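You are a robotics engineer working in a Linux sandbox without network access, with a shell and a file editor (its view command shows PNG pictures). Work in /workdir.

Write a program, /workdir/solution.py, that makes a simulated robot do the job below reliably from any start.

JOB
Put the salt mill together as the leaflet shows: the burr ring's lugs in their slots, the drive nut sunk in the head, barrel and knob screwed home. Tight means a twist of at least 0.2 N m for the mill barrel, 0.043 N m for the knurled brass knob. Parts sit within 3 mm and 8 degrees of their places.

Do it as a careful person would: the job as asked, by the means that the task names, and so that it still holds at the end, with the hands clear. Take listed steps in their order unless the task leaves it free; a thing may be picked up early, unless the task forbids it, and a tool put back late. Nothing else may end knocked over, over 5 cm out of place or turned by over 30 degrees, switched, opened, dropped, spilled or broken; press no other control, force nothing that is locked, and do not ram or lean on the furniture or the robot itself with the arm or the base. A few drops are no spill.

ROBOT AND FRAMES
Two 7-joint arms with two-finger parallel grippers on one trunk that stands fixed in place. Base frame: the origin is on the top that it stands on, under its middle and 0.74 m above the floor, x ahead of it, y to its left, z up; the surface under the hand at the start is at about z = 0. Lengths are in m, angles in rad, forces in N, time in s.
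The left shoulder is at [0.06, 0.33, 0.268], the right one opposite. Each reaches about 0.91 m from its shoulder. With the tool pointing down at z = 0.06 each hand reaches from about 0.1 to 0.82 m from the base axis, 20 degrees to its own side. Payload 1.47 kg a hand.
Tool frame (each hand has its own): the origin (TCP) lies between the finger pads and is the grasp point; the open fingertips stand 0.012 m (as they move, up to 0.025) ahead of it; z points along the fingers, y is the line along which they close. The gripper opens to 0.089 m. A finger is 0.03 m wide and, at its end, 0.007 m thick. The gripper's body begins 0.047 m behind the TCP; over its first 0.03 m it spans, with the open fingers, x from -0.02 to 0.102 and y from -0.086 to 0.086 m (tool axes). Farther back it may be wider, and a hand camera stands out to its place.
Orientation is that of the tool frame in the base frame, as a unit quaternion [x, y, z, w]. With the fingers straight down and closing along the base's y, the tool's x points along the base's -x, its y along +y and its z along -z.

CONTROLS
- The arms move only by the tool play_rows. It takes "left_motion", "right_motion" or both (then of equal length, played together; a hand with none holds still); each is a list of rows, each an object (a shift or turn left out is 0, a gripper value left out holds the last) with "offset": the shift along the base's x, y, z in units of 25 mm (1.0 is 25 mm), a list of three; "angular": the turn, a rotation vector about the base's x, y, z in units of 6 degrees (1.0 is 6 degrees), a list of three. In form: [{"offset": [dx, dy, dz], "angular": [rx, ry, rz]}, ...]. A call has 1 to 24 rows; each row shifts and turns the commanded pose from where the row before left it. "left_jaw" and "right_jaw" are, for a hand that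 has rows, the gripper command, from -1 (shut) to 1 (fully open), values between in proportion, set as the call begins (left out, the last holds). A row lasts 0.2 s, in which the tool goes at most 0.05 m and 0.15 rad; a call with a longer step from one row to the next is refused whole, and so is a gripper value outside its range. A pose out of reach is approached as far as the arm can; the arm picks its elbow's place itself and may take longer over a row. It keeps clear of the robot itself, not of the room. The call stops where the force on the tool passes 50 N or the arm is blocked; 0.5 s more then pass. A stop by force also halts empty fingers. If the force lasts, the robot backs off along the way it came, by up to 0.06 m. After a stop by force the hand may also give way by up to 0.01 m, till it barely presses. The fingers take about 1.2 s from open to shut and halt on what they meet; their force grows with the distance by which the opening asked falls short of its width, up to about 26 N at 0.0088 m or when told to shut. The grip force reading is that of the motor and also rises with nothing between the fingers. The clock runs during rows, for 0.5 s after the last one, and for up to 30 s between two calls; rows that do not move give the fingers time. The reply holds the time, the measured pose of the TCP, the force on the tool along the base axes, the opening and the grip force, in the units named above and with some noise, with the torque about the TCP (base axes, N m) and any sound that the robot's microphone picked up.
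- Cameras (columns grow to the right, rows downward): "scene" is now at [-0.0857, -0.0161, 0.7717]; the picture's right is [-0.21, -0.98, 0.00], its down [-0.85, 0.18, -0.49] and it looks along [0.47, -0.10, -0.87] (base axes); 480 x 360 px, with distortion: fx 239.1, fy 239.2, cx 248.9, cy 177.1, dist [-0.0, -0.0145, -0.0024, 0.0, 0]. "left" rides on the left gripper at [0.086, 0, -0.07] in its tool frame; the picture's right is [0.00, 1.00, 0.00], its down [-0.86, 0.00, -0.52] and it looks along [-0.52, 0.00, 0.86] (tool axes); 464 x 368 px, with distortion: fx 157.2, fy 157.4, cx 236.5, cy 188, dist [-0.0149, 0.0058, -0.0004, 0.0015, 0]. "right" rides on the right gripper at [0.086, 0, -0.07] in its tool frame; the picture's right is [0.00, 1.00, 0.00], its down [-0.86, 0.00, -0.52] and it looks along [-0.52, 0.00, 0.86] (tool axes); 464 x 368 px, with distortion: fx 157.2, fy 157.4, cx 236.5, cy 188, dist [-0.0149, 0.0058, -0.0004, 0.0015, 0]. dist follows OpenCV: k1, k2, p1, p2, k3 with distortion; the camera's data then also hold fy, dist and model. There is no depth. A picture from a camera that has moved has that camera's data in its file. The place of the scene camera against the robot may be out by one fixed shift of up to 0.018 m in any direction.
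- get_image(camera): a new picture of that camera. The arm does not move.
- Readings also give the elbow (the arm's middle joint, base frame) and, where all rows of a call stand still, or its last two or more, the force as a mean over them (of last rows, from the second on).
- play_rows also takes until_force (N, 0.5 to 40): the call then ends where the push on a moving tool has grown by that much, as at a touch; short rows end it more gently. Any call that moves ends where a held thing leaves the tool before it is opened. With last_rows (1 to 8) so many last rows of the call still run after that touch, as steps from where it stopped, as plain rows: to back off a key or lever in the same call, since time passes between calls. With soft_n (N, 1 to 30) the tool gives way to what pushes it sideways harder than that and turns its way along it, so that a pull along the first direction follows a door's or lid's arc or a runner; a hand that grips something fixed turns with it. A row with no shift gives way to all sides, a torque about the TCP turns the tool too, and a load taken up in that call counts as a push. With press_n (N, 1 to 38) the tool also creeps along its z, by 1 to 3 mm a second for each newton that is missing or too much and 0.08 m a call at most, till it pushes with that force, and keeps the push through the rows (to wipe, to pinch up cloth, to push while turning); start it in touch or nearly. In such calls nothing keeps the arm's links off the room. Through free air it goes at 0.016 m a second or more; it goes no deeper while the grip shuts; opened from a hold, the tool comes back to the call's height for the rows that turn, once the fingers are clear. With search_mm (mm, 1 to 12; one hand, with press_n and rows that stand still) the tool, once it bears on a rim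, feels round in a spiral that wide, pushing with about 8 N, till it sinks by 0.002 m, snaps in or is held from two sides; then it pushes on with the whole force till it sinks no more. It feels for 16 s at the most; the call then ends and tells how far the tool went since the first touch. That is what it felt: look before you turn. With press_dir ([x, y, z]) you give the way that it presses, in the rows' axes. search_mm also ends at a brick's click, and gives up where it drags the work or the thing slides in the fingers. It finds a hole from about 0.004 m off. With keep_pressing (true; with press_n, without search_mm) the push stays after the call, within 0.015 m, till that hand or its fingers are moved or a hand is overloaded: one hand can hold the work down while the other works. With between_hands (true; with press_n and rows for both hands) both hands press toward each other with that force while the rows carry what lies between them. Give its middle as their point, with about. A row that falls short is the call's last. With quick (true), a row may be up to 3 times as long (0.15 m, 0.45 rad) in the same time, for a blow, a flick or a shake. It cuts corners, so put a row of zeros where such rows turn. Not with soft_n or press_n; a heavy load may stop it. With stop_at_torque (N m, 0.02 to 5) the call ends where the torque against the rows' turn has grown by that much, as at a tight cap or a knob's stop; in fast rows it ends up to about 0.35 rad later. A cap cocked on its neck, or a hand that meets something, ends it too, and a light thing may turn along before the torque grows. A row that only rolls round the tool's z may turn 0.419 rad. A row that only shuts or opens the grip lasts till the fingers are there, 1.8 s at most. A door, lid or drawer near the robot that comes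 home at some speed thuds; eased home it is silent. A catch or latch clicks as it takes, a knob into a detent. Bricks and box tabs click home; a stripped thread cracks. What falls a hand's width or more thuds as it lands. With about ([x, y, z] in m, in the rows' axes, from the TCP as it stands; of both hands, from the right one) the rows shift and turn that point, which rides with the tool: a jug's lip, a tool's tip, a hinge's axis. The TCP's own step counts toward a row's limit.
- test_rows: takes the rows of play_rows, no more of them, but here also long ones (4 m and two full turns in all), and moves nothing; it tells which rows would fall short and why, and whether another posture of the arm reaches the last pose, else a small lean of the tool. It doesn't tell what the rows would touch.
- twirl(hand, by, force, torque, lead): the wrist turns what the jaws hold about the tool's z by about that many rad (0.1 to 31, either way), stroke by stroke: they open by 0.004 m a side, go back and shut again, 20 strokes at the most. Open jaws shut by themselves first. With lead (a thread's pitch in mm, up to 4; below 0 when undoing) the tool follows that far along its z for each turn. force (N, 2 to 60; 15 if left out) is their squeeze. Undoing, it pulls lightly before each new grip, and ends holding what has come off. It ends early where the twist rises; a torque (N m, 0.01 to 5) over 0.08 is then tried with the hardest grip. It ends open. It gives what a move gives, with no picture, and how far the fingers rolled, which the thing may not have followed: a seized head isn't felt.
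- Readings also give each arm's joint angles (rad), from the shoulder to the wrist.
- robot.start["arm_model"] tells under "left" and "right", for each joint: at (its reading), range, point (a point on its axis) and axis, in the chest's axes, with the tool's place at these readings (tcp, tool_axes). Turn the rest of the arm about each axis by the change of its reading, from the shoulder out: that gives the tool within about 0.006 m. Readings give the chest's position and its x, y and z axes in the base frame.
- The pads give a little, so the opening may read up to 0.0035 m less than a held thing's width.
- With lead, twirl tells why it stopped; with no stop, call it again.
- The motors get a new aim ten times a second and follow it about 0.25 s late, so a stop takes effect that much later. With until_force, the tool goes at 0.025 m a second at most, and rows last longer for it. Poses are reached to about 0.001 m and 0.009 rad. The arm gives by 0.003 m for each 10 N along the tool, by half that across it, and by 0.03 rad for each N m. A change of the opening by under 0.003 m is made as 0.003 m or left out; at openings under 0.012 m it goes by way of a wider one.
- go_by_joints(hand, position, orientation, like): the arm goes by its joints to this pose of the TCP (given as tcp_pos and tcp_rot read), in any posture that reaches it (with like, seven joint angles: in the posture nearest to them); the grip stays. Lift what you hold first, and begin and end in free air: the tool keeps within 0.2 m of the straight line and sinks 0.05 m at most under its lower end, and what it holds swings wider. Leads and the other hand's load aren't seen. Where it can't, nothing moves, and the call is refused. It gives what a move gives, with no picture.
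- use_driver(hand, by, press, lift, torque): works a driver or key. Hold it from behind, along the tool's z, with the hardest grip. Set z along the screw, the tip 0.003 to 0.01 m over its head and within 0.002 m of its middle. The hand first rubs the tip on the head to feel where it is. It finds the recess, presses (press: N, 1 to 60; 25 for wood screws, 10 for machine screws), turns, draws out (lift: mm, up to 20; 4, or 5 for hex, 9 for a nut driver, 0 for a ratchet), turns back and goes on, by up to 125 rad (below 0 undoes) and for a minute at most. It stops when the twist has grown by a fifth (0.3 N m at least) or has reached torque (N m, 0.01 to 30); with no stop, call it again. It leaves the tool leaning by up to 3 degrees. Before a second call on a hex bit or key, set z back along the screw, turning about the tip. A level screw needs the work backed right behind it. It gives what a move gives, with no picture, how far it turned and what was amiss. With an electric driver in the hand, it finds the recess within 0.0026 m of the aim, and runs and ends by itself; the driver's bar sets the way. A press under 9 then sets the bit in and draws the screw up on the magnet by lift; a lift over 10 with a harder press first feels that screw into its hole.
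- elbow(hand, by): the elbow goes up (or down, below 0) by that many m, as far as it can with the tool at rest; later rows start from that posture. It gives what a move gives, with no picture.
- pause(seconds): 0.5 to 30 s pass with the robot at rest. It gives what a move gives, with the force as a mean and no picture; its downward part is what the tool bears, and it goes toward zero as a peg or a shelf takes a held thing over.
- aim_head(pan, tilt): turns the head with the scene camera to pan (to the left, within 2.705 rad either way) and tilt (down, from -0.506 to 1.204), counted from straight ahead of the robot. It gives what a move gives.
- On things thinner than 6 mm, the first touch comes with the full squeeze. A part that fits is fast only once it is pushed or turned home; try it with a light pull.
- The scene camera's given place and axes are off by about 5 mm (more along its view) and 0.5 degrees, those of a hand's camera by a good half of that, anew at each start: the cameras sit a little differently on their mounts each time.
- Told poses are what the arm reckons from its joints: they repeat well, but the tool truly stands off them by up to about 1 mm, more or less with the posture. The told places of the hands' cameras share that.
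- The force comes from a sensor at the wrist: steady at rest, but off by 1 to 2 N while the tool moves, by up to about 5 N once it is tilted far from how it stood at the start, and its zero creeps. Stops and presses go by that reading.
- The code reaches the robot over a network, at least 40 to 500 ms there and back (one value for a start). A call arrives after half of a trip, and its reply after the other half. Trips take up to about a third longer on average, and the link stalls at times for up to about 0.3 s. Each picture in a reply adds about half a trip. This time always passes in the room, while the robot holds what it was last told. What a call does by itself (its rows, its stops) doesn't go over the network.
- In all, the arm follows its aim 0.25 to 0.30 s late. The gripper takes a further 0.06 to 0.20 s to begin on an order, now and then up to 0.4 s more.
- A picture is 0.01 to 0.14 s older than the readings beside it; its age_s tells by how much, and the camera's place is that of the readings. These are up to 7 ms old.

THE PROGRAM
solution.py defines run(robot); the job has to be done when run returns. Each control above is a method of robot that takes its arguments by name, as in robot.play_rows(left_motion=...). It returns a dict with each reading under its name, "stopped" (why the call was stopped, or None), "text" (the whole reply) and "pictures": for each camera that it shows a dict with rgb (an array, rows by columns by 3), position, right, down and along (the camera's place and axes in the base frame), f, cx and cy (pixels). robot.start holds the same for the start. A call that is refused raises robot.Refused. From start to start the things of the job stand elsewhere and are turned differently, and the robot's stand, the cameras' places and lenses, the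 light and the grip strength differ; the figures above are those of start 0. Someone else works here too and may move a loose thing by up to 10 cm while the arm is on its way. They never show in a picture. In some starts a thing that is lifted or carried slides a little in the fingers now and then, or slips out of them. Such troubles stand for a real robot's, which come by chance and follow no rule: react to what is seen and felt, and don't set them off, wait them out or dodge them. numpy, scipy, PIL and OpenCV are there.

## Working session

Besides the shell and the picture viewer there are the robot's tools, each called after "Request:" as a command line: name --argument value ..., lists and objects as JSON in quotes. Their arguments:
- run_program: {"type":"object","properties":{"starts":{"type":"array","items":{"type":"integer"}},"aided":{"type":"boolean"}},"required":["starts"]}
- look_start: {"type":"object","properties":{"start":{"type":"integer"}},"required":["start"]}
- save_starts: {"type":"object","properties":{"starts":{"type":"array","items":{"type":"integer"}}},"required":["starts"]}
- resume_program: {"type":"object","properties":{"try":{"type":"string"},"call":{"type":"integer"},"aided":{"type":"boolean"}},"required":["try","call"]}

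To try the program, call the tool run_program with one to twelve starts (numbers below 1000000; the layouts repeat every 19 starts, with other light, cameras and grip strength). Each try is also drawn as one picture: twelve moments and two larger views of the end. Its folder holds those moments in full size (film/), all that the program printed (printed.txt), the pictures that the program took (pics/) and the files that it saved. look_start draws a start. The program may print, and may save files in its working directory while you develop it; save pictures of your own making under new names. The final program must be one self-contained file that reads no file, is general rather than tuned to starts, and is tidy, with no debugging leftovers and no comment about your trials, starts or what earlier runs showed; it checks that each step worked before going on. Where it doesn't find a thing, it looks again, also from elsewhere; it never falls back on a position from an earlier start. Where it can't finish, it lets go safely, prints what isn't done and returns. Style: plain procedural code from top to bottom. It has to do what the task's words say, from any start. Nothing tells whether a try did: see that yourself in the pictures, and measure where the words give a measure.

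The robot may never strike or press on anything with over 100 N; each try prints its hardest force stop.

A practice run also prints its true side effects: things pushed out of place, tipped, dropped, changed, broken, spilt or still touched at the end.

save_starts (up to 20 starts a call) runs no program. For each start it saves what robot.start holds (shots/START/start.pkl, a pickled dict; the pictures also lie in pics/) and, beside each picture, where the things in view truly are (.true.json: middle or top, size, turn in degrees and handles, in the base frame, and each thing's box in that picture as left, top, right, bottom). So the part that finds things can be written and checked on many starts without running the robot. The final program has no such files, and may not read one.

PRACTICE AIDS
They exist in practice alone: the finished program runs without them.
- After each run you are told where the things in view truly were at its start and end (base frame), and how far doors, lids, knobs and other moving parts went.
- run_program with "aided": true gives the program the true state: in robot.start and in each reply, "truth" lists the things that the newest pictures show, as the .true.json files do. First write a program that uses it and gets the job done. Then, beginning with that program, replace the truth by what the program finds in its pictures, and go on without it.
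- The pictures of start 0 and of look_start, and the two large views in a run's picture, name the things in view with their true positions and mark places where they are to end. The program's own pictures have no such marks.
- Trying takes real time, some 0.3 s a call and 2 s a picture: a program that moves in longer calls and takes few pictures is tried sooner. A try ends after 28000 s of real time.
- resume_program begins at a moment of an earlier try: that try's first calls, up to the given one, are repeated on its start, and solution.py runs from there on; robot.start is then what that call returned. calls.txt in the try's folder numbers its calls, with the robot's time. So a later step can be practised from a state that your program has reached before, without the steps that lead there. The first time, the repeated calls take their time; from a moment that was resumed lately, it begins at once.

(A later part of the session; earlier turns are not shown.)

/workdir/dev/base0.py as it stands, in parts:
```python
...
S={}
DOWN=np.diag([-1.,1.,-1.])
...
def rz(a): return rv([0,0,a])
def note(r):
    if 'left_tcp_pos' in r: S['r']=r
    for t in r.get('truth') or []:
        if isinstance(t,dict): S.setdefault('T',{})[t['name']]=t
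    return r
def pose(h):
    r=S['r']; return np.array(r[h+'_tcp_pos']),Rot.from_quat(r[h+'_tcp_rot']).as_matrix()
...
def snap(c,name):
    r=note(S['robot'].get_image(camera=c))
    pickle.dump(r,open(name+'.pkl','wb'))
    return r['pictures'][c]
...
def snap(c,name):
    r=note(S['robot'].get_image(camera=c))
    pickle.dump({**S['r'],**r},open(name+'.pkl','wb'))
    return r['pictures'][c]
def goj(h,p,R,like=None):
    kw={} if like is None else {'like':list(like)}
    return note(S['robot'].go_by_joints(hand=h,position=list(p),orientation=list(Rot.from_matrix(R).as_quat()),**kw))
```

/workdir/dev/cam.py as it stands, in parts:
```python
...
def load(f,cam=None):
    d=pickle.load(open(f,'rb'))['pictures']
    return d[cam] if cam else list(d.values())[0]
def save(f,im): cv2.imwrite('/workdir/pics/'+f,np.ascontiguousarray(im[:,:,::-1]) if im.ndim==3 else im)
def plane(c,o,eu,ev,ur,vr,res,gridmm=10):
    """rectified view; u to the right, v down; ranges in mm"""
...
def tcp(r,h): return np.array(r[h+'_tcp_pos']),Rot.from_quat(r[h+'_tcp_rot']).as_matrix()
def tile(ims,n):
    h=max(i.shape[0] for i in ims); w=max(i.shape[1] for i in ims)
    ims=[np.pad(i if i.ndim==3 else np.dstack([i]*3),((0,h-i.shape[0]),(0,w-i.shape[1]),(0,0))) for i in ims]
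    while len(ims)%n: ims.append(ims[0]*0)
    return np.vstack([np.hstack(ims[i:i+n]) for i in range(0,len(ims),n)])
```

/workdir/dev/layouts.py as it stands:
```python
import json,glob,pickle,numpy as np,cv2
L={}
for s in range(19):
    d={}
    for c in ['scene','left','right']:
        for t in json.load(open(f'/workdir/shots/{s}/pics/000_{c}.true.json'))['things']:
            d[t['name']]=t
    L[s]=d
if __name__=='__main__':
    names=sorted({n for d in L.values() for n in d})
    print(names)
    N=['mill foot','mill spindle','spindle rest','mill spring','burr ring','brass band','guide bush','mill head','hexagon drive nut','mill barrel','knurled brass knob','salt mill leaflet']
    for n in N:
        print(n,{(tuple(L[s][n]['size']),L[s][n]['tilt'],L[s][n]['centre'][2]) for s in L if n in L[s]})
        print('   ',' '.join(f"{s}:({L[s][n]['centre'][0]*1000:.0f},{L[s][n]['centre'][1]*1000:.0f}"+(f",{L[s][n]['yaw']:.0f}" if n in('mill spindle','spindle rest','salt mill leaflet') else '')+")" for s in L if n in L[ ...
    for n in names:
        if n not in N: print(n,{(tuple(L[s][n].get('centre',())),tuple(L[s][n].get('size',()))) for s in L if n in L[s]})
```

Request:
run_program --starts '[0]' --aided true

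```text
start 0: the program ran to its end; ended at 465 s after 272 calls; force stops 0; side effects: none; picture: runs/007_start0/film.png
truly, at the start (base frame, m): mill foot middle [0.5, 0.178, 0.015], turned -23.0 degrees; mill spindle middle [0.396, -0.207, 0.027], turned -107.0 degrees; mill spring middle [0.41, -0.037, 0.012], turned -108.0 degrees; burr ring middle [0.464, 0.008, 0.014], turned 114.0 degrees; brass band middle [0.236, -0.08, 0.004], turned 24.0 degrees; guide bush middle [0.316, -0.023, 0.009], turned 103.0 degrees; mill head middle [0.319, 0.084, 0.019], turned -83.0 degrees; hexagon drive nut middle [0.42, 0.15, 0.007], turned 132.0 degrees; mill barrel middle [0.216, -0.285, 0.049], turned 62.0 degrees; knurled brass knob middle [0.304, -0.081, 0.01], turned 160.0 degrees; salt mill leaflet middle [0.616, -0.119, 0.133], turned -87.0 degrees; spindle rest middle [0.384, -0.246, 0.014], turned -107.0 degrees; hinge pin middle [0.345, 0.282, 0.02], turned -79.0 degrees; pin rest middle [0.345, 0.3, 0.01], turned -90.0 degrees; pin cap middle [0.345, 0.334, 0.02], turned 67.0 degrees; ball knob middle [0.25, 0.31, 0.015], turned -90.0 degrees
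truly, at the end (base frame, m): mill spindle middle [0.396, -0.207, 0.027], turned -107.0 degrees; burr ring middle [0.464, 0.008, 0.014], turned 114.0 degrees; brass band middle [0.236, -0.08, 0.004], turned 25.0 degrees; guide bush middle [0.316, -0.022, 0.009], turned 103.0 degrees; mill head middle [0.319, 0.084, 0.019], turned -83.0 degrees; mill barrel middle [0.217, -0.286, 0.049], turned 62.0 degrees; knurled brass knob middle [0.304, -0.08, 0.01], turned 160.0 degrees; spindle rest middle [0.384, -0.246, 0.014], turned -107.0 degrees; green press stand middle [0.416, 0.46, 0.08], turned -90.0 degrees; press lever middle [0.36, 0.585, 0.031], turned -90.0 degrees; juice cup middle [0.26, 0.695, 0.031], turned -90.0 degrees; citrus press leaflet middle [0.624, 0.49, 0.133], turned -90.0 degrees; juice funnel middle [0.417, 0.685, 0.016], turned -180.0 degrees; salt mill leaflet middle [0.616, -0.119, 0.133], turned -87.0 degrees
, 0.834, 0.073, 0.757, -0.059, 1.553, -1.766] stop None
 t 380.4 [0.4557, -0.0358, 0.3995] [0.86, -0.51, -0.001, 0.001] F [-0.2, 0.0, -3.4] M [0.0, -0.01, -0.02] w 0.0571 g 25.6 q [0.744, 0.091, -0.113, 1.44, 0.01, 1.614, 1.702] stop None
 t 386.4 [0.4052, 0.057, 0.3427] [0.495, -0.292, 0.704, 0.417] F [2.0, -0.5, 0.6] M [0.08, -0.07, -0.25] w 0.0888 g 0.1 q [-0.019, -0.387, 0.344, 2.902, 2.492, 1.531, -2.651] stop None
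 t 388.5 [0.4079, 0.0522, 0.4003] [0.859, -0.512, -0.001, -0.002] F [0.0, 0.2, -3.1] M [-0.02, 0.01, -0.02] w 0.0571 g 25.3 q [0.848, 0.178, -0.019, 1.326, 0.005, 1.634, 1.904] stop None
 t 394.9 [0.4145, 0.039, 0.3993] [0.634, -0.376, -0.582, -0.345] F [-1.1, 1.6, -3.5] M [0.04, -0.04, -0.01] w 0.0571 g 24.8 q [0.429, 0.141, -0.147, 1.922, 1.408, 1.73, 1.056] stop None
barrel t 419.6 [0.2156, -0.2853, 0.2003] [0.99, 0.139, 0.001, 0.001] F [0.1, 0.4, 0.0] M [-0.05, 0.02, -0.01] w 0.0775 g 0.1 q [0.332, -1.264, -0.037, 2.943, -0.038, 1.463, 0.045] stop None
open t 421.0 [0.2156, -0.2852, 0.2004] [0.99, 0.14, 0.0, 0.002] F [0.1, 0.4, -0.1] M [-0.06, 0.04, -0.02] w 0.0748 g 0.0 q [0.332, -1.262, -0.037, 2.941, -0.038, 1.463, 0.045] stop None
at t 425.0 [0.2162, -0.2851, 0.0995] [0.99, 0.14, 0.0, -0.002] F [0.0, 0.2, -0.1] M [-0.03, 0.0, -0.01] w 0.0748 g 0.0 q [0.864, -1.468, -0.829, 3.159, -0.827, 1.454, 0.595] stop None
  want [ 0.216 -0.285  0.099]
shut t 427.0 [0.2163, -0.2852, 0.0996] [0.99, 0.14, 0.0, -0.002] F [-0.2, 0.1, 0.2] M [0.0, -0.03, -0.01] w 0.0528 g 25.0 q [0.866, -1.466, -0.827, 3.159, -0.826, 1.454, 0.597] stop None
lifted t 429.7 [0.2156, -0.2852, 0.2495] [0.99, 0.14, -0.001, 0.002] F [0.1, 0.3, -0.9] M [-0.04, 0.03, -0.02] w 0.0528 g 25.4 q [1.119, -1.396, -0.436, 2.751, -0.438, 1.756, 0.674] stop None
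 t 432.5 [0.4704, -0.0616, 0.4492] [0.86, -0.51, 0.0, -0.001] F [0.0, 0.0, -1.3] M [0.0, 0.01, -0.01] w 0.0528 g 25.6 q [0.696, 0.147, -0.138, 1.22, 0.021, 1.775, 1.637] stop None
 t 438.4 [0.4053, 0.0564, 0.3429] [0.492, -0.292, 0.705, 0.418] F [2.3, -0.8, 0.2] M [0.01, -0.12, -0.25] w 0.0888 g 0.2 q [-0.017, -0.38, 0.344, 2.902, 2.496, 1.539, -2.658] stop None
 t 440.6 [0.4223, 0.0255, 0.4501] [0.86, -0.51, 0.0, -0.001] F [-0.2, 0.0, -0.9] M [0.01, -0.01, -0.02] w 0.0528 g 25.2 q [0.815, 0.222, -0.051, 1.115, 0.01, 1.801, 1.84] stop None
 t 447.0 [0.4464, -0.0186, 0.3998] [0.634, -0.376, -0.581, -0.345] F [-1.2, 1.5, -1.4] M [0.05, -0.02, -0.03] w 0.0528 g 25.4 q [0.288, 0.202, -0.154, 1.84, 1.346, 1.866, 1.047] stop None
```

```bash
cd /workdir; grep -E '^(lifted|shut|STOP)' runs/007_start0/printed.txt | sed 's/q \[.*//' | cut -c1-150; cat > dev/v4.py <<'E'
import sys,glob; sys.path.insert(0,'/workdir/dev')
from cam import *
D='runs/007_start0/'
ZT={'ring':0.02,'spring':0.017,'bush':0.012,'head':0.008,'knob':0.009,'band':0.003,'nut':0.008,'foot':0.010,'barrel':0.075}
W={'ring':25,'spring':15,'bush':22,'head':33,'knob':15,'band':32,'nut':15,'foot':33,'barrel':33}
def gam(i): return (255*(i/255.)**0.6).astype(np.uint8)
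A=[];B=[]
for k,zt in ZT.items():
    r=pickle.load(open(D+f'side_{k}.pkl','rb')); c=r['pictures']['left']; p,R=tcp(r,'right'); c['rgb']=gam(c['rgb'])
    w=W[k] if k!='barrel' else 55
    A.append(plane(c,p+R[:,2]*(zt+0.024),-R[:,1],R[:,2],(-w-3,w-3),(-2*w+5,5),2*w/460,5 if w<30 else 10))
    r=pickle.load(open(D+f'under_{k}.pkl','rb')); c=r['pictures']['left']; p,R=tcp(r,'right'); c['rgb']=gam(c['rgb'])
    w=W[k]
    B.append(plane(c,p+R[:,2]*(zt+0.024),-R[:,1],R[:,0],(-w-3,w-3),(-w,w),2*w/460,5 if w<30 else 10))
save('v.png',tile(A,3)); save('v2.png',tile(B,3))
E
python3 dev/v4.py
```

```text
shut t 15.4 [0.4644, 0.0081, 0.0446] [0.543, 0.84, 0.0, 0.0] F [-0.1, 0.0, 0.3] M [0.02, -0.01, -0.01] w 0.0324 g 26.5 
lifted t 18.5 [0.4632, 0.0079, 0.2493] [0.543, 0.839, 0.0, 0.0] F [0.0, 0.1, -0.5] M [-0.01, 0.0, -0.01] w 0.0324 g 26.0 
shut t 66.1 [0.4104, -0.0369, 0.0407] [0.679, 0.734, 0.001, -0.003] F [0.0, 0.0, -0.1] M [0.0, 0.0, 0.0] w 0.0124 g 14.9 
lifted t 69.2 [0.409, -0.0375, 0.2502] [0.683, 0.731, 0.001, 0.001] F [-0.2, 0.0, 0.0] M [0.01, -0.03, 0.0] w 0.0124 g 14.6 
shut t 116.1 [0.3157, -0.0227, 0.0363] [0.684, 0.73, 0.0, 0.0] F [0.1, 0.0, 0.2] M [0.0, 0.01, -0.01] w 0.0355 g 25.8 
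lifted t 119.4 [0.3169, -0.023, 0.2499] [0.681, 0.732, 0.0, 0.002] F [-0.1, 0.1, -0.3] M [0.0, -0.02, -0.01] w 0.0355 g 26.2 
shut t 166.9 [0.3192, 0.084, 0.0323] [0.681, 0.732, 0.0, 0.0] F [-0.2, 0.1, 0.3] M [-0.01, -0.01, 0.0] w 0.0569 g 25.6 
lifted t 170.2 [0.3192, 0.0839, 0.2497] [0.681, 0.732, 0.0, 0.0] F [0.1, 0.4, -0.5] M [-0.06, 0.02, 0.0] w 0.0569 g 24.8 
shut t 218.4 [0.3038, -0.081, 0.0327] [0.679, 0.734, 0.0, 0.002] F [0.0, 0.1, 0.1] M [-0.01, -0.02, 0.0] w 0.0208 g 25.9 
lifted t 221.6 [0.3034, -0.0807, 0.2497] [0.682, 0.731, -0.001, 0.001] F [0.2, 0.2, -0.5] M [-0.03, 0.02, 0.0] w 0.0208 g 26.2 
shut t 269.4 [0.2363, -0.0803, 0.0269] [0.681, 0.732, -0.001, -0.001] F [0.1, 0.1, 0.0] M [-0.01, 0.03, -0.02] w 0.0548 g 25.4 
lifted t 272.7 [0.2355, -0.0808, 0.2502] [0.681, 0.732, 0.001, 0.001] F [-0.1, 0.4, -0.8] M [-0.05, 0.0, -0.02] w 0.0548 g 25.4 
shut t 320.5 [0.4203, 0.15, 0.032] [0.627, 0.779, 0.0, 0.0] F [-0.1, 0.1, -0.1] M [-0.02, -0.01, -0.02] w 0.0192 g 25.7 
lifted t 323.8 [0.4197, 0.1493, 0.2491] [0.63, 0.777, 0.002, 0.0] F [0.1, 0.3, -0.6] M [-0.05, 0.03, -0.02] w 0.0192 g 25.8 
shut t 372.2 [0.5001, 0.1777, 0.0345] [0.246, 0.969, -0.001, 0.001] F [-0.1, 0.3, 0.0] M [-0.05, 0.02, -0.02] w 0.0571 g 26.3 
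lifted t 375.5 [0.5, 0.1777, 0.2494] [0.247, 0.969, -0.002, 0.001] F [-0.1, 0.4, -3.2] M [-0.06, 0.0, -0.02] w 0.0571 g 25.0 
shut t 427.0 [0.2163, -0.2852, 0.0996] [0.99, 0.14, 0.0, -0.002] F [-0.2, 0.1, 0.2] M [0.0, -0.03, -0.01] w 0.0528 g 25.0 
lifted t 429.7 [0.2156, -0.2852, 0.2495] [0.99, 0.14, -0.001, 0.002] F [0.1, 0.3, -0.9] M [-0.04, 0.03, -0.02] w 0.0528 g 25.4 
```

View /workdir/pics/v.png

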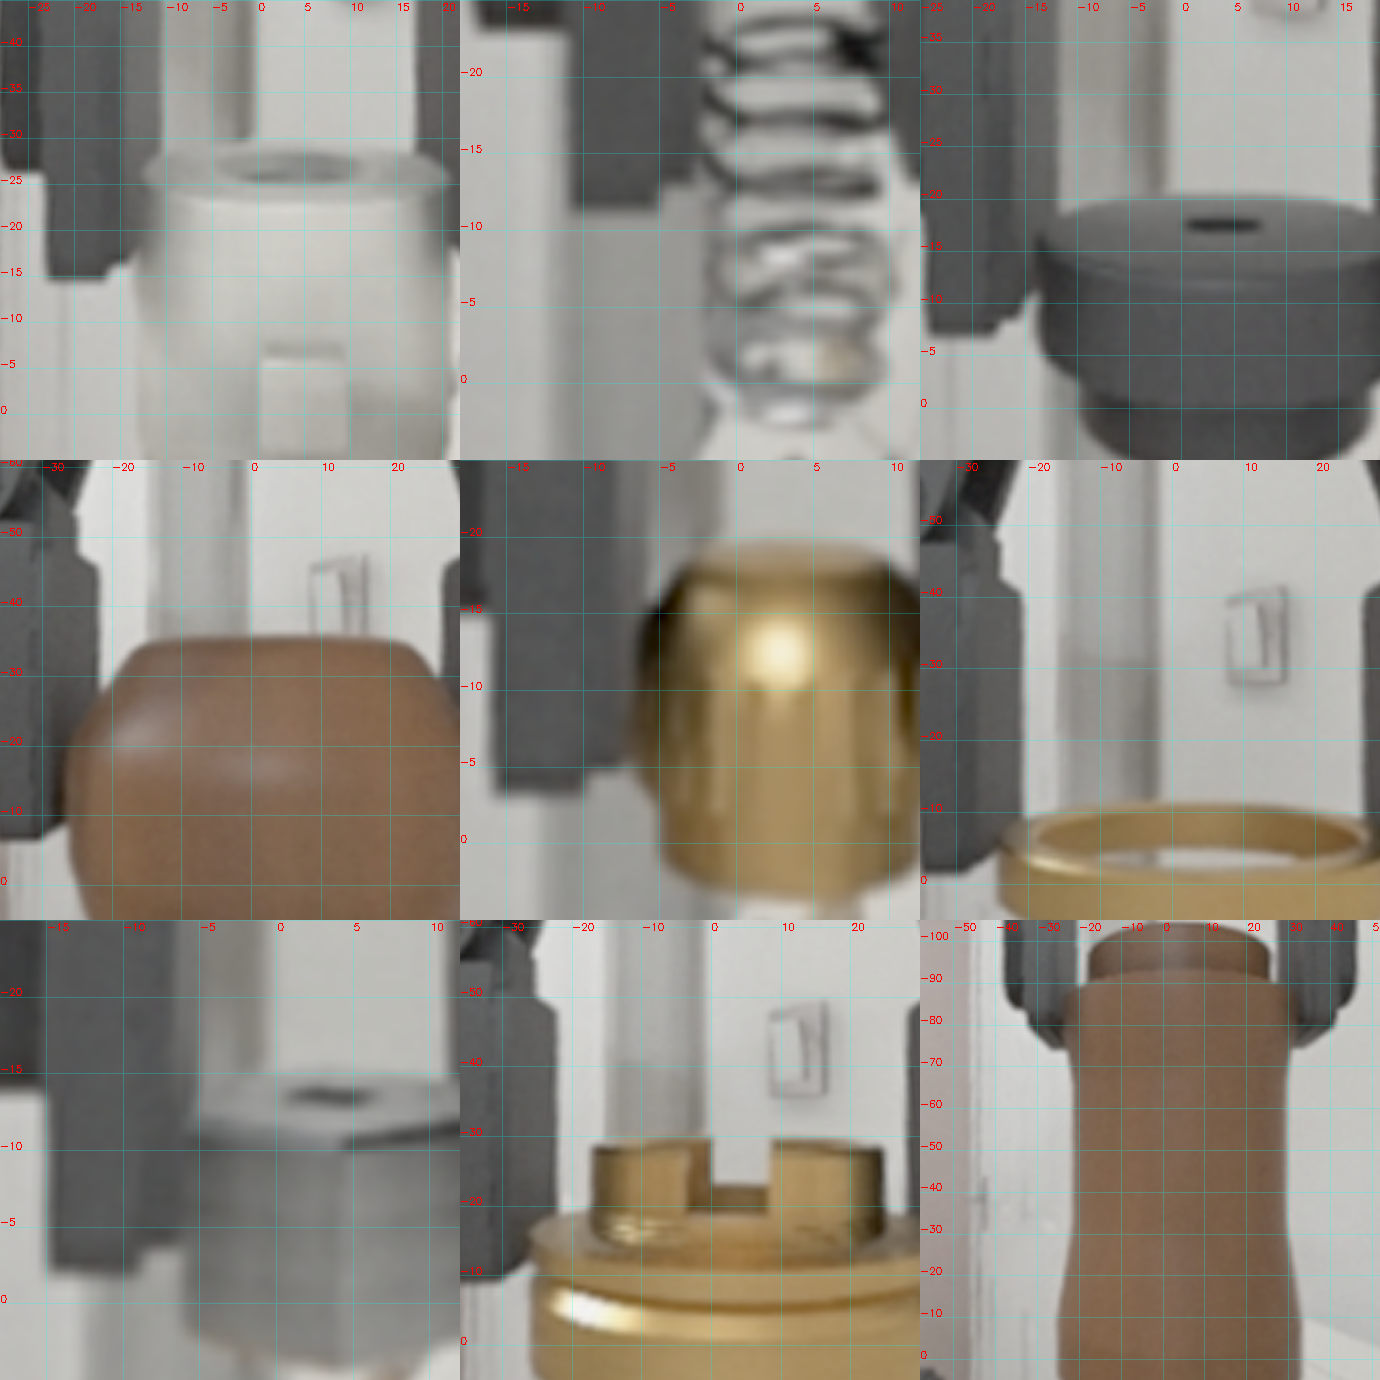

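View /workdir/pics/v2.png

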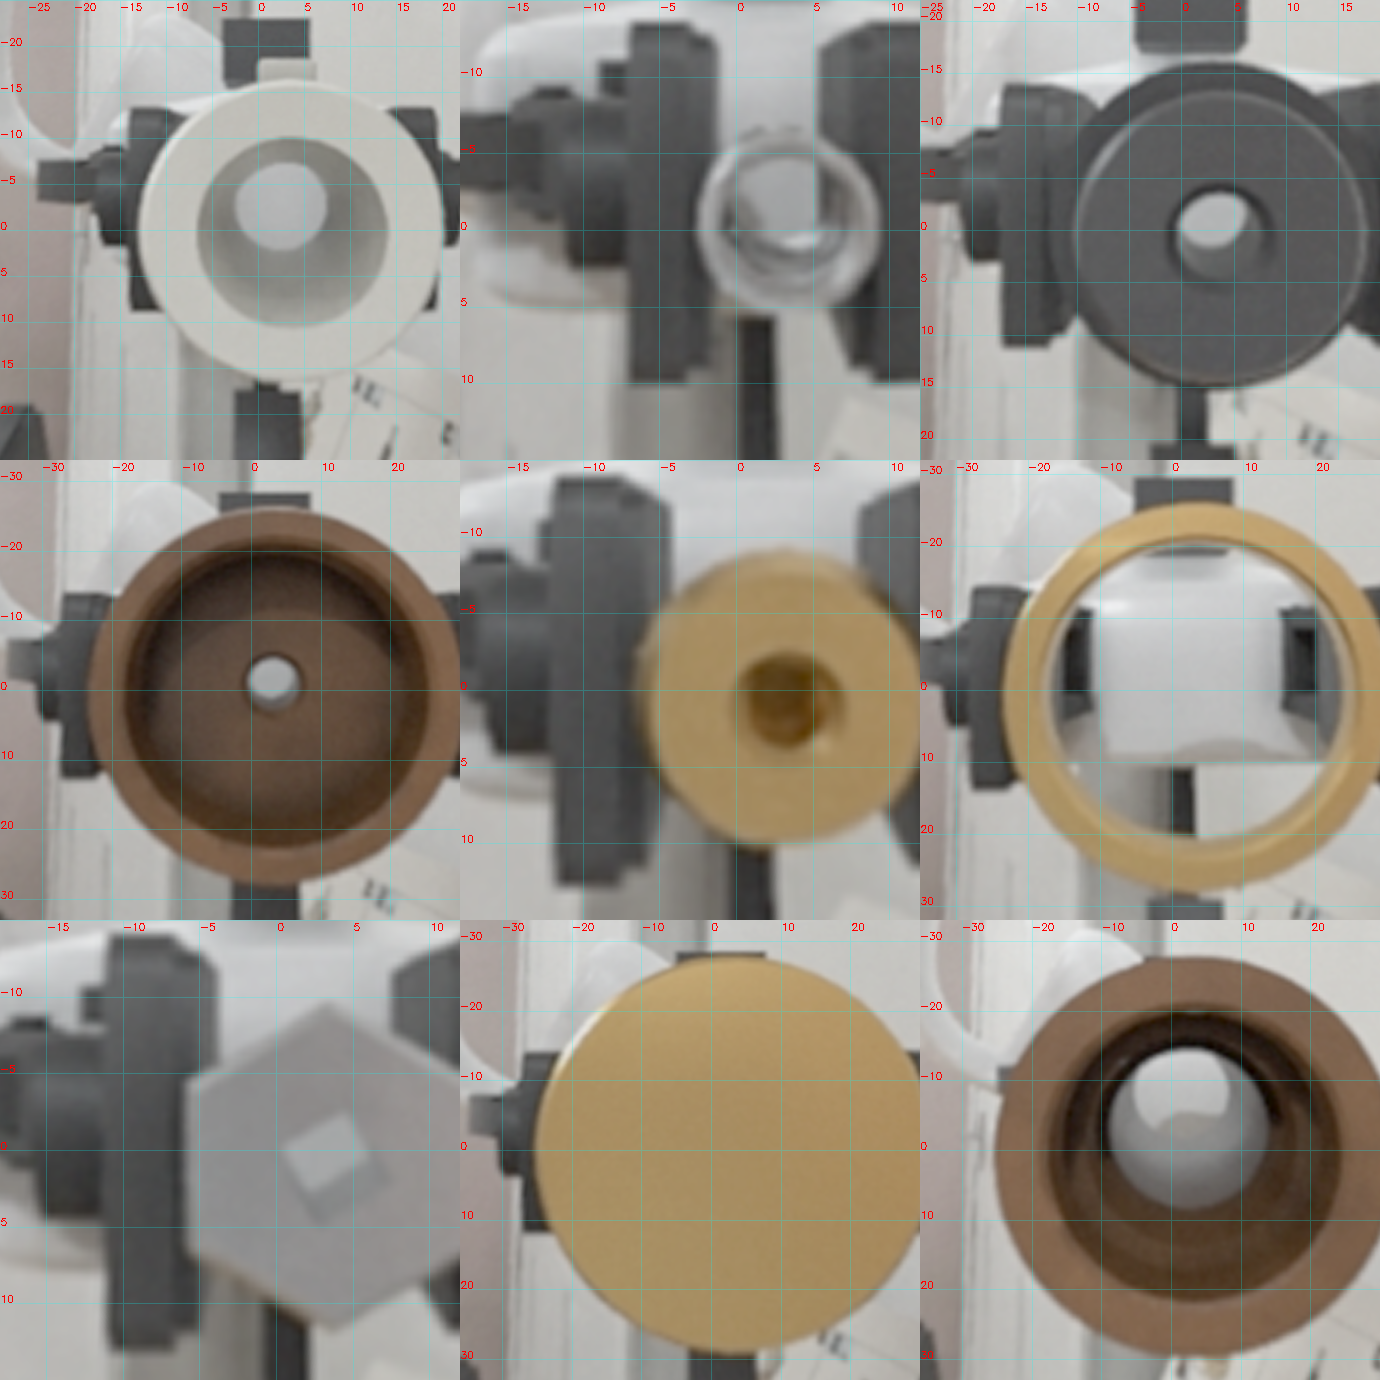

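```bash
cd /workdir
cat dev/base0.py > solution.py; cat >> solution.py <<'E'
def cmove(h,p,R,roll=False,**kw):
    p0,R0=S['cmd']; p=np.array(p,float)
    d=p-p0; w=Rot.from_matrix(R@R0.T).as_rotvec()
    n=max(1,int(np.ceil(max(np.linalg.norm(d)/0.048,np.linalg.norm(w)/(0.4 if roll else 0.145)))))
    t=time.time(); t0=S['r']['time']
    r=note(S['robot'].play_rows(**{h+'_motion':[{'offset':list(d/n/0.025),'angular':list(np.degrees(w)/n/6)}]*n},**kw))
    S['cmd']=(p,R); pm,Rm=pose(h)
    print('rows',n,'real %.1f sim %.1f'%(time.time()-t,r['time']-t0),'err',np.round((pm-p)*1000,1),np.round(Rot.from_matrix(Rm@R.T).as_rotvec()*1000),r[h+'_joint angles'],r['stopped'])
def run(robot):
    S['robot']=robot; note(robot.start); T0=time.time(); print('begin',T0)
    goj('left',[0.3,0.5,0.35],DOWN,[-0.6,-0.5,0,2.2,0,1.4,-2.5]); print('goj',time.time()-T0,S['r']['time'])
    R=rz(np.radians(0))@DOWN
    goj('right',[0.33,0.08,0.18],R,[1,0,0,2,0,1.2,-2.2]); print('goj',time.time()-T0,S['r']['time'])
    S['cmd']=(np.array([0.33,0.08,0.18]),R); k=0
    for p,yaws in (([0.33,0.08,0.18],[0,-90,-180,-270]),([0.29,-0.16,0.18],[-270,-180,-90,0]),([0.35,-0.42,0.18],[-30,-120,-210,-300])):
        for i,y in enumerate(yaws):
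            try: cmove('right',p,rz(np.radians(y))@DOWN,roll=i>0)
            except robot.Refused as e:
                print(e); cmove('right',p,rz(np.radians(y))@DOWN)
            t=time.time(); snap('right',f'sv{k}'); k+=1; print('  pic %.1f'%(time.time()-t))
    for i in range(6):
        p,R=S['cmd']; cmove('right',p+[0.0003,0,0],R)
    print('end',time.time()-T0)
E
```

```text
(no output)
```

Request:
run_program --starts '[2,16,8,7]'

```text
start 2: the program ran to its end; ended at 28 s after 32 calls; force stops 0; side effects: none; picture: runs/008_start2/film.png
truly, at the start (base frame, m): mill foot middle [0.374, -0.038, 0.015], turned -126.0 degrees; mill spindle middle [0.461, -0.154, 0.027], turned -85.0 degrees; mill spring middle [0.421, 0.12, 0.006], turned 18.0 degrees; burr ring middle [0.206, -0.091, 0.014], turned 126.0 degrees; brass band middle [0.436, 0.078, 0.004], turned 172.0 degrees; guide bush middle [0.317, 0.064, 0.009], turned 93.0 degrees; mill head middle [0.297, -0.264, 0.019], turned -119.0 degrees; hexagon drive nut middle [0.317, -0.114, 0.007], turned 92.0 degrees; mill barrel middle [0.085, -0.116, 0.049], turned 101.0 degrees; knurled brass knob middle [0.436, -0.359, 0.01], turned -24.0 degrees; hinge pin middle [0.345, 0.282, 0.02], turned -79.0 degrees; pin rest middle [0.345, 0.3, 0.01], turned -90.0 degrees; reamer cone middle [0.45, 0.335, 0.018], turned -90.0 degrees; pin cap middle [0.345, 0.334, 0.02], turned 67.0 degrees; salt mill leaflet middle [0.608, -0.125, 0.133], turned -91.0 degrees; spindle rest middle [0.464, -0.195, 0.014], turned -85.0 degrees
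truly, at the end (base frame, m): mill foot middle [0.374, -0.038, 0.015], turned -126.0 degrees; mill spindle middle [0.461, -0.154, 0.027], turned -85.0 degrees; mill spring middle [0.421, 0.12, 0.006], turned 18.0 degrees; burr ring middle [0.206, -0.091, 0.014], turned 126.0 degrees; brass band middle [0.436, 0.078, 0.004], turned 172.0 degrees; guide bush middle [0.317, 0.064, 0.009], turned 93.0 degrees; mill head middle [0.297, -0.264, 0.019], turned -119.0 degrees; hexagon drive nut middle [0.317, -0.114, 0.007], turned 92.0 degrees; mill barrel middle [0.085, -0.116, 0.049], turned 101.0 degrees; knurled brass knob middle [0.436, -0.359, 0.01], turned -24.0 degrees; spindle rest middle [0.464, -0.195, 0.014], turned -85.0 degrees; press lever middle [0.36, 0.585, 0.031], turned -90.0 degrees; green press stand middle [0.416, 0.46, 0.08], turned -90.0 degrees; pin cap middle [0.345, 0.334, 0.02], turned 67.0 degrees; juice cup middle [0.26, 0.695, 0.031], turned -90.0 degrees; ball knob middle [0.25, 0.31, 0.015], turned -90.0 degrees
begin 1798071134.9206195
goj 1.5140221118927002 1.8
goj 2.955211877822876 3.6
rows 1 real 1.0 sim 0.9 err [-0.3  0.5 -0.3] [-2. -4.  2.] [1.072, 0.12, -0.084, 2.04, 0.007, 0.979, -2.159] None
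  pic 1.0
rows 4 real 1.1 sim 1.4 err [ 0.3  0.  -0.4] [-1.  1. -1.] [1.108, 0.124, -0.126, 2.037, 0.019, 0.984, -0.595] None
  pic 1.7
rows 4 real 1.1 sim 1.5 err [-0.2 -0.1  0.2] [ 2.  2. -2.] [1.15, 0.12, -0.168, 2.04, 0.028, 0.983, 0.97] None
  pic 1.2
rows 4 real 1.5 sim 1.5 err [ 0.1 -0.1 -0.2] [ 1. -4. -6.] [1.196, 0.12, -0.215, 2.044, 0.03, 0.977, 2.545] None
  pic 1.0
rows 6 real 1.5 sim 2.3 err [-0.6 -0.1 -0.3] [ 0.  0. -3.] [0.997, -0.637, -0.34, 2.717, -0.232, 1.045, 2.409] None
  pic 1.2
rows 4 real 1.5 sim 1.5 err [0.3 0.1 0.2] [6. 0. 4.] [1.335, -0.752, -0.649, 2.698, -0.471, 1.126, 1.038] None
  pic 0.9
rows 4 real 1.5 sim 1.5 err [-0.1 -0.3  0. ] [ 6. -3.  7.] [1.653, -0.981, -0.887, 2.67, -0.731, 1.306, -0.297] None
  pic 0.9
rows 4 real 1.4 sim 1.5 err [-0.3  0.  -0.2] [0. 0. 2.] [1.909, -1.274, -0.998, 2.63, -0.934, 1.569, -1.658] None
  pic 0.8
rows 6 real 2.3 sim 2.2 err [-0.4 -0.2 -0.5] [ 2. -1. -3.] [1.22, -1.564, -1.033, 2.548, -1.108, 1.854, -1.918] None
  pic 1.3
rows 4 real 1.6 sim 1.8 err [0.  0.5 0. ] [ 2. -3.  0.] [1.054, -1.299, -1.042, 2.576, -0.984, 1.6, -0.475] None
  pic 1.1
rows 4 real 1.7 sim 1.7 err [0.  0.4 0.1] [ 1.  2. -5.] [0.84, -0.993, -0.974, 2.608, -0.791, 1.34, 0.918] None
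  pic 1.0
rows 4 real 1.4 sim 1.4 err [-0.3  0.2 -0.3] [-0.  4. -2.] [0.543, -0.733, -0.771, 2.641, -0.539, 1.14, 2.26] None
  pic 1.1
rows 1 real 1.1 sim 0.9 err [-0.3  0.3  0. ] [-0.  4.  3.] [0.545, -0.733, -0.773, 2.639, -0.541, 1.14, 2.255] None
rows 1 real 0.7 sim 0.8 err [-0.1  0.1 -0.2] [-0.  4.  4.] [0.548, -0.73, -0.775, 2.637, -0.539, 1.138, 2.253] None
rows 1 real 0.7 sim 0.8 err [-0.4  0.1 -0.1] [-0.  4.  4.] [0.546, -0.73, -0.775, 2.637, -0.539, 1.138, 2.253] None
rows 1 real 0.8 sim 0.8 err [-0.7  0.1 -0.1] [-0.  4.  4.] [0.546, -0.73, -0.775, 2.637, -0.539, 1.138, 2.253] None
rows 1 real 0.9 sim 0.8 err [-1.   0.1 -0.1] [-0.  4.  4.] [0.546, -0.73, -0.775, 2.637, -0.539, 1.138, 2.253] None
rows 1 real 0.8 sim 0.8 err [-0.  -0.6 -0.4] [-0.  4.  3.] [0.55, -0.726, -0.778, 2.634, -0.539, 1.136, 2.253] None
end 38.66346216201782

start 16: the program ran to its end; ended at 44 s after 32 calls; force stops 0; side effects: none; picture: runs/008_start16/film.png
truly, at the start (base frame, m): mill foot middle [0.163, -0.543, 0.015], turned -33.0 degrees; mill spindle middle [0.436, -0.364, 0.027], turned -85.0 degrees; mill spring middle [0.395, -0.227, 0.012], turned -13.0 degrees; burr ring middle [0.181, -0.279, 0.014], turned -49.0 degrees; brass band middle [0.366, -0.095, 0.004], turned -86.0 degrees; guide bush middle [0.196, -0.202, 0.009], turned -123.0 degrees; mill head middle [0.268, -0.477, 0.019], turned 106.0 degrees; hexagon drive nut middle [0.343, -0.299, 0.007], turned -14.0 degrees; mill barrel middle [0.332, -0.587, 0.049], turned -43.0 degrees; knurled brass knob middle [0.293, -0.277, 0.01], turned 167.0 degrees; hinge pin middle [0.345, 0.082, 0.02], turned -79.0 degrees; reamer cone middle [0.45, 0.135, 0.018], turned -90.0 degrees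; pin rest middle [0.345, 0.1, 0.01], turned -90.0 degrees; salt mill leaflet middle [0.633, -0.32, 0.133], turned -90.0 degrees; pin cap middle [0.345, 0.134, 0.02], turned 67.0 degrees; ball knob middle [0.25, 0.11, 0.015], turned -90.0 degrees
truly, at the end (base frame, m): mill foot middle [0.163, -0.543, 0.015], turned -33.0 degrees; mill spindle middle [0.436, -0.364, 0.027], turned -85.0 degrees; mill spring middle [0.395, -0.227, 0.012], turned -13.0 degrees; burr ring middle [0.181, -0.279, 0.014], turned -49.0 degrees; brass band middle [0.366, -0.095, 0.004], turned -86.0 degrees; guide bush middle [0.196, -0.202, 0.009], turned -123.0 degrees; mill head middle [0.268, -0.477, 0.019], turned 106.0 degrees; hexagon drive nut middle [0.343, -0.299, 0.007], turned -14.0 degrees; mill barrel middle [0.332, -0.587, 0.049], turned -43.0 degrees; knurled brass knob middle [0.293, -0.277, 0.01], turned 167.0 degrees; spindle rest middle [0.44, -0.405, 0.014], turned -85.0 degrees; salt mill leaflet middle [0.633, -0.32, 0.133], turned -90.0 degrees; juice cup middle [0.26, 0.495, 0.031], turned -90.0 degrees; press lever middle [0.36, 0.385, 0.031], turned -90.0 degrees; juice funnel middle [0.417, 0.485, 0.016], turned -180.0 degrees; green press stand middle [0.416, 0.26, 0.08], turned -90.0 degrees
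begin 1798071134.9146614
goj 2.443688154220581 2.4
goj 7.519483804702759 7.7
rows 1 real 1.6 sim 1.1 err [0.1 0.  0.2] [-4.  2. -4.] [0.897, 0.122, 0.094, 2.037, -0.014, 0.988, -2.14] None
  pic 1.2
rows 4 real 1.7 sim 2.3 err [ 0.4 -0.1 -0.1] [-0.  3. -3.] [0.946, 0.122, 0.042, 2.039, -0.002, 0.984, -0.578] None
  pic 1.4
rows 4 real 1.8 sim 2.1 err [-0.2  0.5 -0.2] [ 4.  2. -4.] [1.131, 0.12, -0.147, 2.044, 0.026, 0.977, 0.974] None
  pic 1.6
rows 4 real 1.8 sim 2.1 err [ 0.1  0.3 -0.2] [ 0. -6. -6.] [1.176, 0.12, -0.192, 2.044, 0.023, 0.976, 2.552] None
  pic 1.4
rows 6 real 2.0 sim 3.3 err [-0.2  0.5 -0.4] [-0.  3. -0.] [1.0, -0.635, -0.344, 2.714, -0.23, 1.047, 2.407] None
  pic 1.5
rows 4 real 1.9 sim 3.0 err [-0.4 -0.1 -0.6] [-2.  4. -4.] [1.335, -0.745, -0.648, 2.697, -0.468, 1.129, 1.047] None
  pic 1.1
rows 4 real 1.6 sim 2.1 err [ 0.1  0.  -0.1] [4. 4. 7.] [1.656, -0.976, -0.89, 2.665, -0.726, 1.307, -0.302] None
  pic 1.5
rows 4 real 1.6 sim 2.2 err [-0.2  0.1  0.3] [ 4. -2.  4.] [1.908, -1.278, -0.997, 2.632, -0.935, 1.569, -1.658] None
  pic 1.2
rows 6 real 3.0 sim 3.3 err [0.4 1.  0.3] [2. 1. 6.] [1.227, -1.562, -1.031, 2.545, -1.103, 1.854, -1.923] None
  pic 1.6
rows 4 real 1.9 sim 2.3 err [ 0.   1.  -0.4] [ 3.  2. -4.] [1.056, -1.292, -1.045, 2.573, -0.979, 1.597, -0.471] None
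  pic 1.2
rows 4 real 1.6 sim 2.1 err [0.5 1.2 0.1] [-4.  1. -5.] [0.841, -0.99, -0.972, 2.608, -0.792, 1.337, 0.923] None
  pic 1.2
rows 4 real 2.6 sim 2.9 err [-0.5  0.2 -0.2] [-0.  4.  2.] [0.543, -0.733, -0.771, 2.641, -0.541, 1.14, 2.257] None
  pic 1.5
rows 1 real 1.2 sim 1.5 err [-0.8  0.2 -0.3] [-0.  4.  2.] [0.543, -0.733, -0.771, 2.641, -0.541, 1.14, 2.257] None
rows 1 real 1.1 sim 1.1 err [-0.1 -0.2 -0.3] [-0.  4.  2.] [0.545, -0.728, -0.775, 2.637, -0.539, 1.138, 2.255] None
rows 1 real 0.9 sim 1.1 err [-0.4 -0.2 -0.2] [-0.  4.  2.] [0.545, -0.73, -0.773, 2.637, -0.539, 1.138, 2.255] None
rows 1 real 1.1 sim 1.0 err [-0.2  0.8 -0.3] [-0.  4.  2.] [0.546, -0.726, -0.773, 2.637, -0.539, 1.136, 2.258] None
rows 1 real 1.2 sim 1.1 err [-0.5  0.8 -0.3] [-0.  4.  2.] [0.546, -0.726, -0.773, 2.637, -0.539, 1.136, 2.257] None
rows 1 real 1.6 sim 1.1 err [-0.   0.1  0.7] [-0.  4.  2.] [0.548, -0.724, -0.773, 2.632, -0.538, 1.138, 2.255] None
end 54.132185220718384

start 8: the program ran to its end; ended at 43 s after 32 calls; force stops 0; side effects: none; picture: runs/008_start8/film.png
truly, at the start (base frame, m): mill foot middle [0.135, -0.049, 0.015], turned 82.0 degrees; mill spindle middle [0.352, -0.178, 0.027], turned -75.0 degrees; burr ring middle [0.232, -0.039, 0.014], turned -12.0 degrees; brass band middle [0.233, -0.149, 0.004], turned -78.0 degrees; guide bush middle [0.143, -0.164, 0.009], turned 176.0 degrees; mill head middle [0.33, 0.056, 0.019], turned 118.0 degrees; hexagon drive nut middle [0.214, 0.174, 0.007], turned 116.0 degrees; mill barrel middle [0.247, -0.248, 0.049], turned 33.0 degrees; knurled brass knob middle [0.263, -0.339, 0.01], turned 162.0 degrees; salt mill leaflet middle [0.567, -0.141, 0.133], turned -85.0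 degrees; spindle rest middle [0.363, -0.218, 0.014], turned -75.0 degrees; hinge pin middle [0.295, 0.282, 0.02], turned -79.0 degrees; reamer cone middle [0.4, 0.335, 0.018], turned -90.0 degrees
truly, at the end (base frame, m): mill foot middle [0.135, -0.049, 0.015], turned 82.0 degrees; mill spindle middle [0.352, -0.178, 0.027], turned -75.0 degrees; mill spring middle [0.171, -0.109, 0.012], turned -62.0 degrees; burr ring middle [0.232, -0.039, 0.014], turned -12.0 degrees; brass band middle [0.233, -0.149, 0.004], turned -78.0 degrees; guide bush middle [0.143, -0.164, 0.009], turned 176.0 degrees; mill head middle [0.33, 0.056, 0.019], turned 118.0 degrees; hexagon drive nut middle [0.214, 0.174, 0.007], turned 116.0 degrees; mill barrel middle [0.247, -0.248, 0.049], turned 33.0 degrees; knurled brass knob middle [0.263, -0.339, 0.01], turned 162.0 degrees; spindle rest middle [0.363, -0.218, 0.014], turned -75.0 degrees; press lever middle [0.31, 0.585, 0.031], turned -90.0 degrees; green press stand middle [0.366, 0.46, 0.08], turned -90.0 degrees; salt mill leaflet middle [0.567, -0.141, 0.133], turned -85.0 degrees; pin cap middle [0.295, 0.334, 0.02], turned 67.0 degrees; citrus press leaflet middle [0.574, 0.49, 0.133], turned -90.0 degrees
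begin 1798071134.920991
goj 2.0951590538024902 2.4
goj 6.811074495315552 8.7
rows 1 real 1.6 sim 1.0 err [-0.4  0.   0.3] [ 0.  2. -4.] [0.951, 0.119, 0.038, 2.04, -0.003, 0.983, -2.147] None
  pic 1.2
rows 4 real 1.8 sim 2.1 err [-0.4  0.   0. ] [-1.  1. -0.] [0.995, 0.119, -0.007, 2.04, 0.002, 0.983, -0.583] None
  pic 1.4
rows 4 real 2.0 sim 2.1 err [-0.3  0.1 -0.1] [ 2.  0. -6.] [1.042, 0.119, -0.056, 2.042, 0.009, 0.979, 0.988] None
  pic 1.7
rows 4 real 1.3 sim 2.0 err [ 0.3 -0.1 -0.3] [ 0. -3. -3.] [1.215, 0.122, -0.234, 2.042, 0.031, 0.979, 2.539] None
  pic 1.5
rows 6 real 2.7 sim 3.3 err [-0.2  0.8  0.3] [ 0. -3. -3.] [0.984, -0.635, -0.326, 2.717, -0.223, 1.044, 2.405] None
  pic 1.6
rows 4 real 1.8 sim 2.1 err [0.1 0.2 0.5] [2. 4. 4.] [1.335, -0.749, -0.648, 2.695, -0.468, 1.129, 1.038] None
  pic 1.2
rows 4 real 2.4 sim 2.9 err [0.1 0.4 0.2] [ 0. -3. -3.] [1.655, -0.972, -0.885, 2.667, -0.728, 1.304, -0.288] None
  pic 1.2
rows 4 real 2.3 sim 2.2 err [-0.4 -0.2 -0.1] [ 4. -2.  4.] [1.904, -1.274, -0.995, 2.634, -0.934, 1.566, -1.662] None
  pic 1.2
rows 6 real 2.8 sim 3.2 err [-0.2  1.  -0.4] [-2.  1.  2.] [1.223, -1.559, -1.033, 2.548, -1.107, 1.852, -1.92] None
  pic 1.7
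rows 4 real 2.4 sim 2.9 err [-0.5  0.  -0.3] [3. 2. 0.] [1.054, -1.293, -1.045, 2.573, -0.979, 1.6, -0.478] None
  pic 1.3
rows 4 real 1.6 sim 2.0 err [0.  0.8 0.2] [-1.  2. -2.] [0.843, -0.99, -0.974, 2.606, -0.792, 1.342, 0.92] None
  pic 1.2
rows 4 real 2.0 sim 2.3 err [-0.3  0.8  0. ] [-4.  2. -4.] [0.541, -0.735, -0.768, 2.642, -0.541, 1.138, 2.267] None
  pic 1.4
rows 1 real 1.2 sim 1.4 err [-0.6  0.7  0.1] [-3.  1. -2.] [0.543, -0.735, -0.77, 2.642, -0.543, 1.14, 2.264] None
rows 1 real 0.9 sim 1.0 err [ 0.1  0.5 -0.1] [-3.  1. -2.] [0.545, -0.731, -0.771, 2.639, -0.541, 1.136, 2.262] None
rows 1 real 1.0 sim 1.0 err [-0.2  0.5 -0.1] [-3.  1. -2.] [0.545, -0.731, -0.771, 2.639, -0.541, 1.136, 2.262] None
rows 1 real 1.6 sim 1.0 err [-0.5  0.5 -0.1] [-3.  1. -2.] [0.545, -0.731, -0.771, 2.639, -0.541, 1.136, 2.262] None
rows 1 real 1.0 sim 1.1 err [ 0.1  0.1 -0.3] [-3.  1. -2.] [0.546, -0.726, -0.773, 2.637, -0.539, 1.134, 2.262] None
rows 1 real 1.0 sim 1.0 err [-0.2  0.2 -0.2] [-3.  1. -2.] [0.546, -0.726, -0.773, 2.637, -0.539, 1.134, 2.262] None
end 54.70678448677063

start 7: the program ran to its end; ended at 44 s after 32 calls; force stops 0; side effects: none; picture: runs/008_start7/film.png
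truly, at the start (base frame, m): mill foot middle [0.296, -0.307, 0.015], turned -174.0 degrees; mill spindle middle [0.455, -0.381, 0.027], turned -80.0 degrees; mill spring middle [0.171, -0.517, 0.012], turned 44.0 degrees; burr ring middle [0.278, -0.212, 0.014], turned 178.0 degrees; brass band middle [0.141, -0.179, 0.004], turned -47.0 degrees; guide bush middle [0.2, -0.274, 0.009], turned 78.0 degrees; mill head middle [0.327, -0.056, 0.019], turned -14.0 degrees; hexagon drive nut middle [0.417, -0.228, 0.007], turned 52.0 degrees; mill barrel middle [0.176, -0.436, 0.049], turned 13.0 degrees; knurled brass knob middle [0.288, -0.401, 0.01], turned -65.0 degrees; hinge pin middle [0.345, 0.082, 0.02], turned -79.0 degrees; reamer cone middle [0.45, 0.135, 0.018], turned -90.0 degrees; spindle rest middle [0.462, -0.421, 0.014], turned -80.0 degrees; pin rest middle [0.345, 0.1, 0.01], turned -90.0 degrees; pin cap middle [0.345, 0.134, 0.02], turned 67.0 degrees; salt mill leaflet middle [0.634, -0.268, 0.133], turned -90.0 degrees
truly, at the end (base frame, m): mill foot middle [0.296, -0.307, 0.015], turned -174.0 degrees; mill spindle middle [0.455, -0.381, 0.027], turned -80.0 degrees; mill spring middle [0.171, -0.517, 0.012], turned 44.0 degrees; burr ring middle [0.278, -0.212, 0.014], turned 178.0 degrees; brass band middle [0.141, -0.179, 0.004], turned -47.0 degrees; guide bush middle [0.2, -0.274, 0.009], turned 78.0 degrees; mill head middle [0.327, -0.056, 0.019], turned -14.0 degrees; hexagon drive nut middle [0.417, -0.228, 0.007], turned 52.0 degrees; mill barrel middle [0.176, -0.436, 0.049], turned 13.0 degrees; knurled brass knob middle [0.288, -0.401, 0.01], turned -65.0 degrees; spindle rest middle [0.462, -0.421, 0.014], turned -80.0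 degrees; juice cup middle [0.26, 0.495, 0.031], turned -90.0 degrees; salt mill leaflet middle [0.634, -0.268, 0.133], turned -90.0 degrees; press lever middle [0.36, 0.385, 0.031], turned -90.0 degrees; juice funnel middle [0.417, 0.485, 0.016], turned 180.0 degrees; green press stand middle [0.416, 0.26, 0.08], turned -90.0 degrees
begin 1798071134.9121566
goj 2.068225383758545 2.3
goj 6.848738670349121 8.7
rows 1 real 1.7 sim 1.1 err [-0.5 -0.2 -0.4] [-4.  4.  4.] [0.874, 0.122, 0.119, 2.037, -0.017, 0.986, -2.143] None
  pic 1.1
rows 4 real 1.8 sim 2.4 err [-0.1 -0.1  0. ] [ 0.  0. -1.] [0.923, 0.119, 0.066, 2.04, -0.01, 0.983, -0.574] None
  pic 1.3
rows 4 real 1.7 sim 2.1 err [ 0.1 -0.3 -0.3] [ 0.  0. -4.] [0.976, 0.119, 0.012, 2.042, -0.002, 0.981, 0.993] None
  pic 2.0
rows 4 real 1.4 sim 2.3 err [-0.5  0.2 -0.3] [ 1. -1. -3.] [1.031, 0.119, -0.044, 2.044, 0.005, 0.979, 2.56] None
  pic 1.3
rows 6 real 2.9 sim 3.4 err [0.2 0.1 0.8] [3. 0. 1.] [0.899, -0.623, -0.25, 2.717, -0.168, 1.037, 2.349] None
  pic 2.0
rows 4 real 2.8 sim 3.0 err [ 0.  -0.2  0.2] [ 2.  0. -2.] [1.23, -0.705, -0.557, 2.705, -0.393, 1.094, 0.977] None
  pic 1.3
rows 4 real 1.9 sim 2.2 err [-0.5 -0.2 -0.6] [ 0. -3.  3.] [1.564, -0.895, -0.824, 2.681, -0.654, 1.239, -0.363] None
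  pic 2.1
rows 4 real 1.9 sim 2.3 err [-0.1 -0.6 -0.2] [6. 2. 2.] [1.834, -1.189, -0.979, 2.644, -0.88, 1.484, -1.717] None
  pic 1.3
rows 6 real 2.2 sim 2.6 err [-0.9 -1.1 -0.2] [ 0.  0. -0.] [1.164, -1.477, -1.042, 2.557, -1.07, 1.772, -1.962] None
  pic 1.3
rows 4 real 2.6 sim 2.4 err [ 0.3  0.2 -0.2] [-1.  2. -9.] [0.988, -1.182, -1.033, 2.583, -0.922, 1.504, -0.525] None
  pic 1.3
rows 4 real 1.7 sim 2.1 err [0.  0.3 0. ] [ 1.  4. -5.] [0.744, -0.888, -0.92, 2.618, -0.705, 1.258, 0.841] None
  pic 1.3
rows 4 real 1.7 sim 2.2 err [ 0.2  0.5 -0.1] [ 2.  1. -2.] [0.422, -0.668, -0.672, 2.649, -0.449, 1.091, 2.182] None
  pic 2.0
rows 1 real 1.1 sim 1.6 err [-0.2  0.2 -0.3] [2. 1. 2.] [0.424, -0.67, -0.674, 2.651, -0.45, 1.091, 2.176] None
rows 1 real 1.2 sim 1.1 err [-0.5  0.2 -0.4] [2. 1. 2.] [0.424, -0.67, -0.674, 2.651, -0.45, 1.091, 2.176] None
rows 1 real 1.1 sim 1.1 err [-0.8  0.2 -0.4] [2. 1. 2.] [0.424, -0.67, -0.674, 2.651, -0.45, 1.091, 2.176] None
rows 1 real 1.2 sim 1.1 err [-0.2 -0.5 -0.3] [2. 1. 2.] [0.426, -0.665, -0.677, 2.648, -0.45, 1.089, 2.175] None
rows 1 real 1.3 sim 1.1 err [-0.6 -0.5 -0.3] [2. 1. 2.] [0.424, -0.667, -0.677, 2.648, -0.45, 1.089, 2.175] None
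rows 1 real 1.9 sim 1.0 err [-0.3  0.5 -0.5] [2. 1. 2.] [0.428, -0.663, -0.675, 2.648, -0.449, 1.087, 2.176] None
end 57.32476019859314
```

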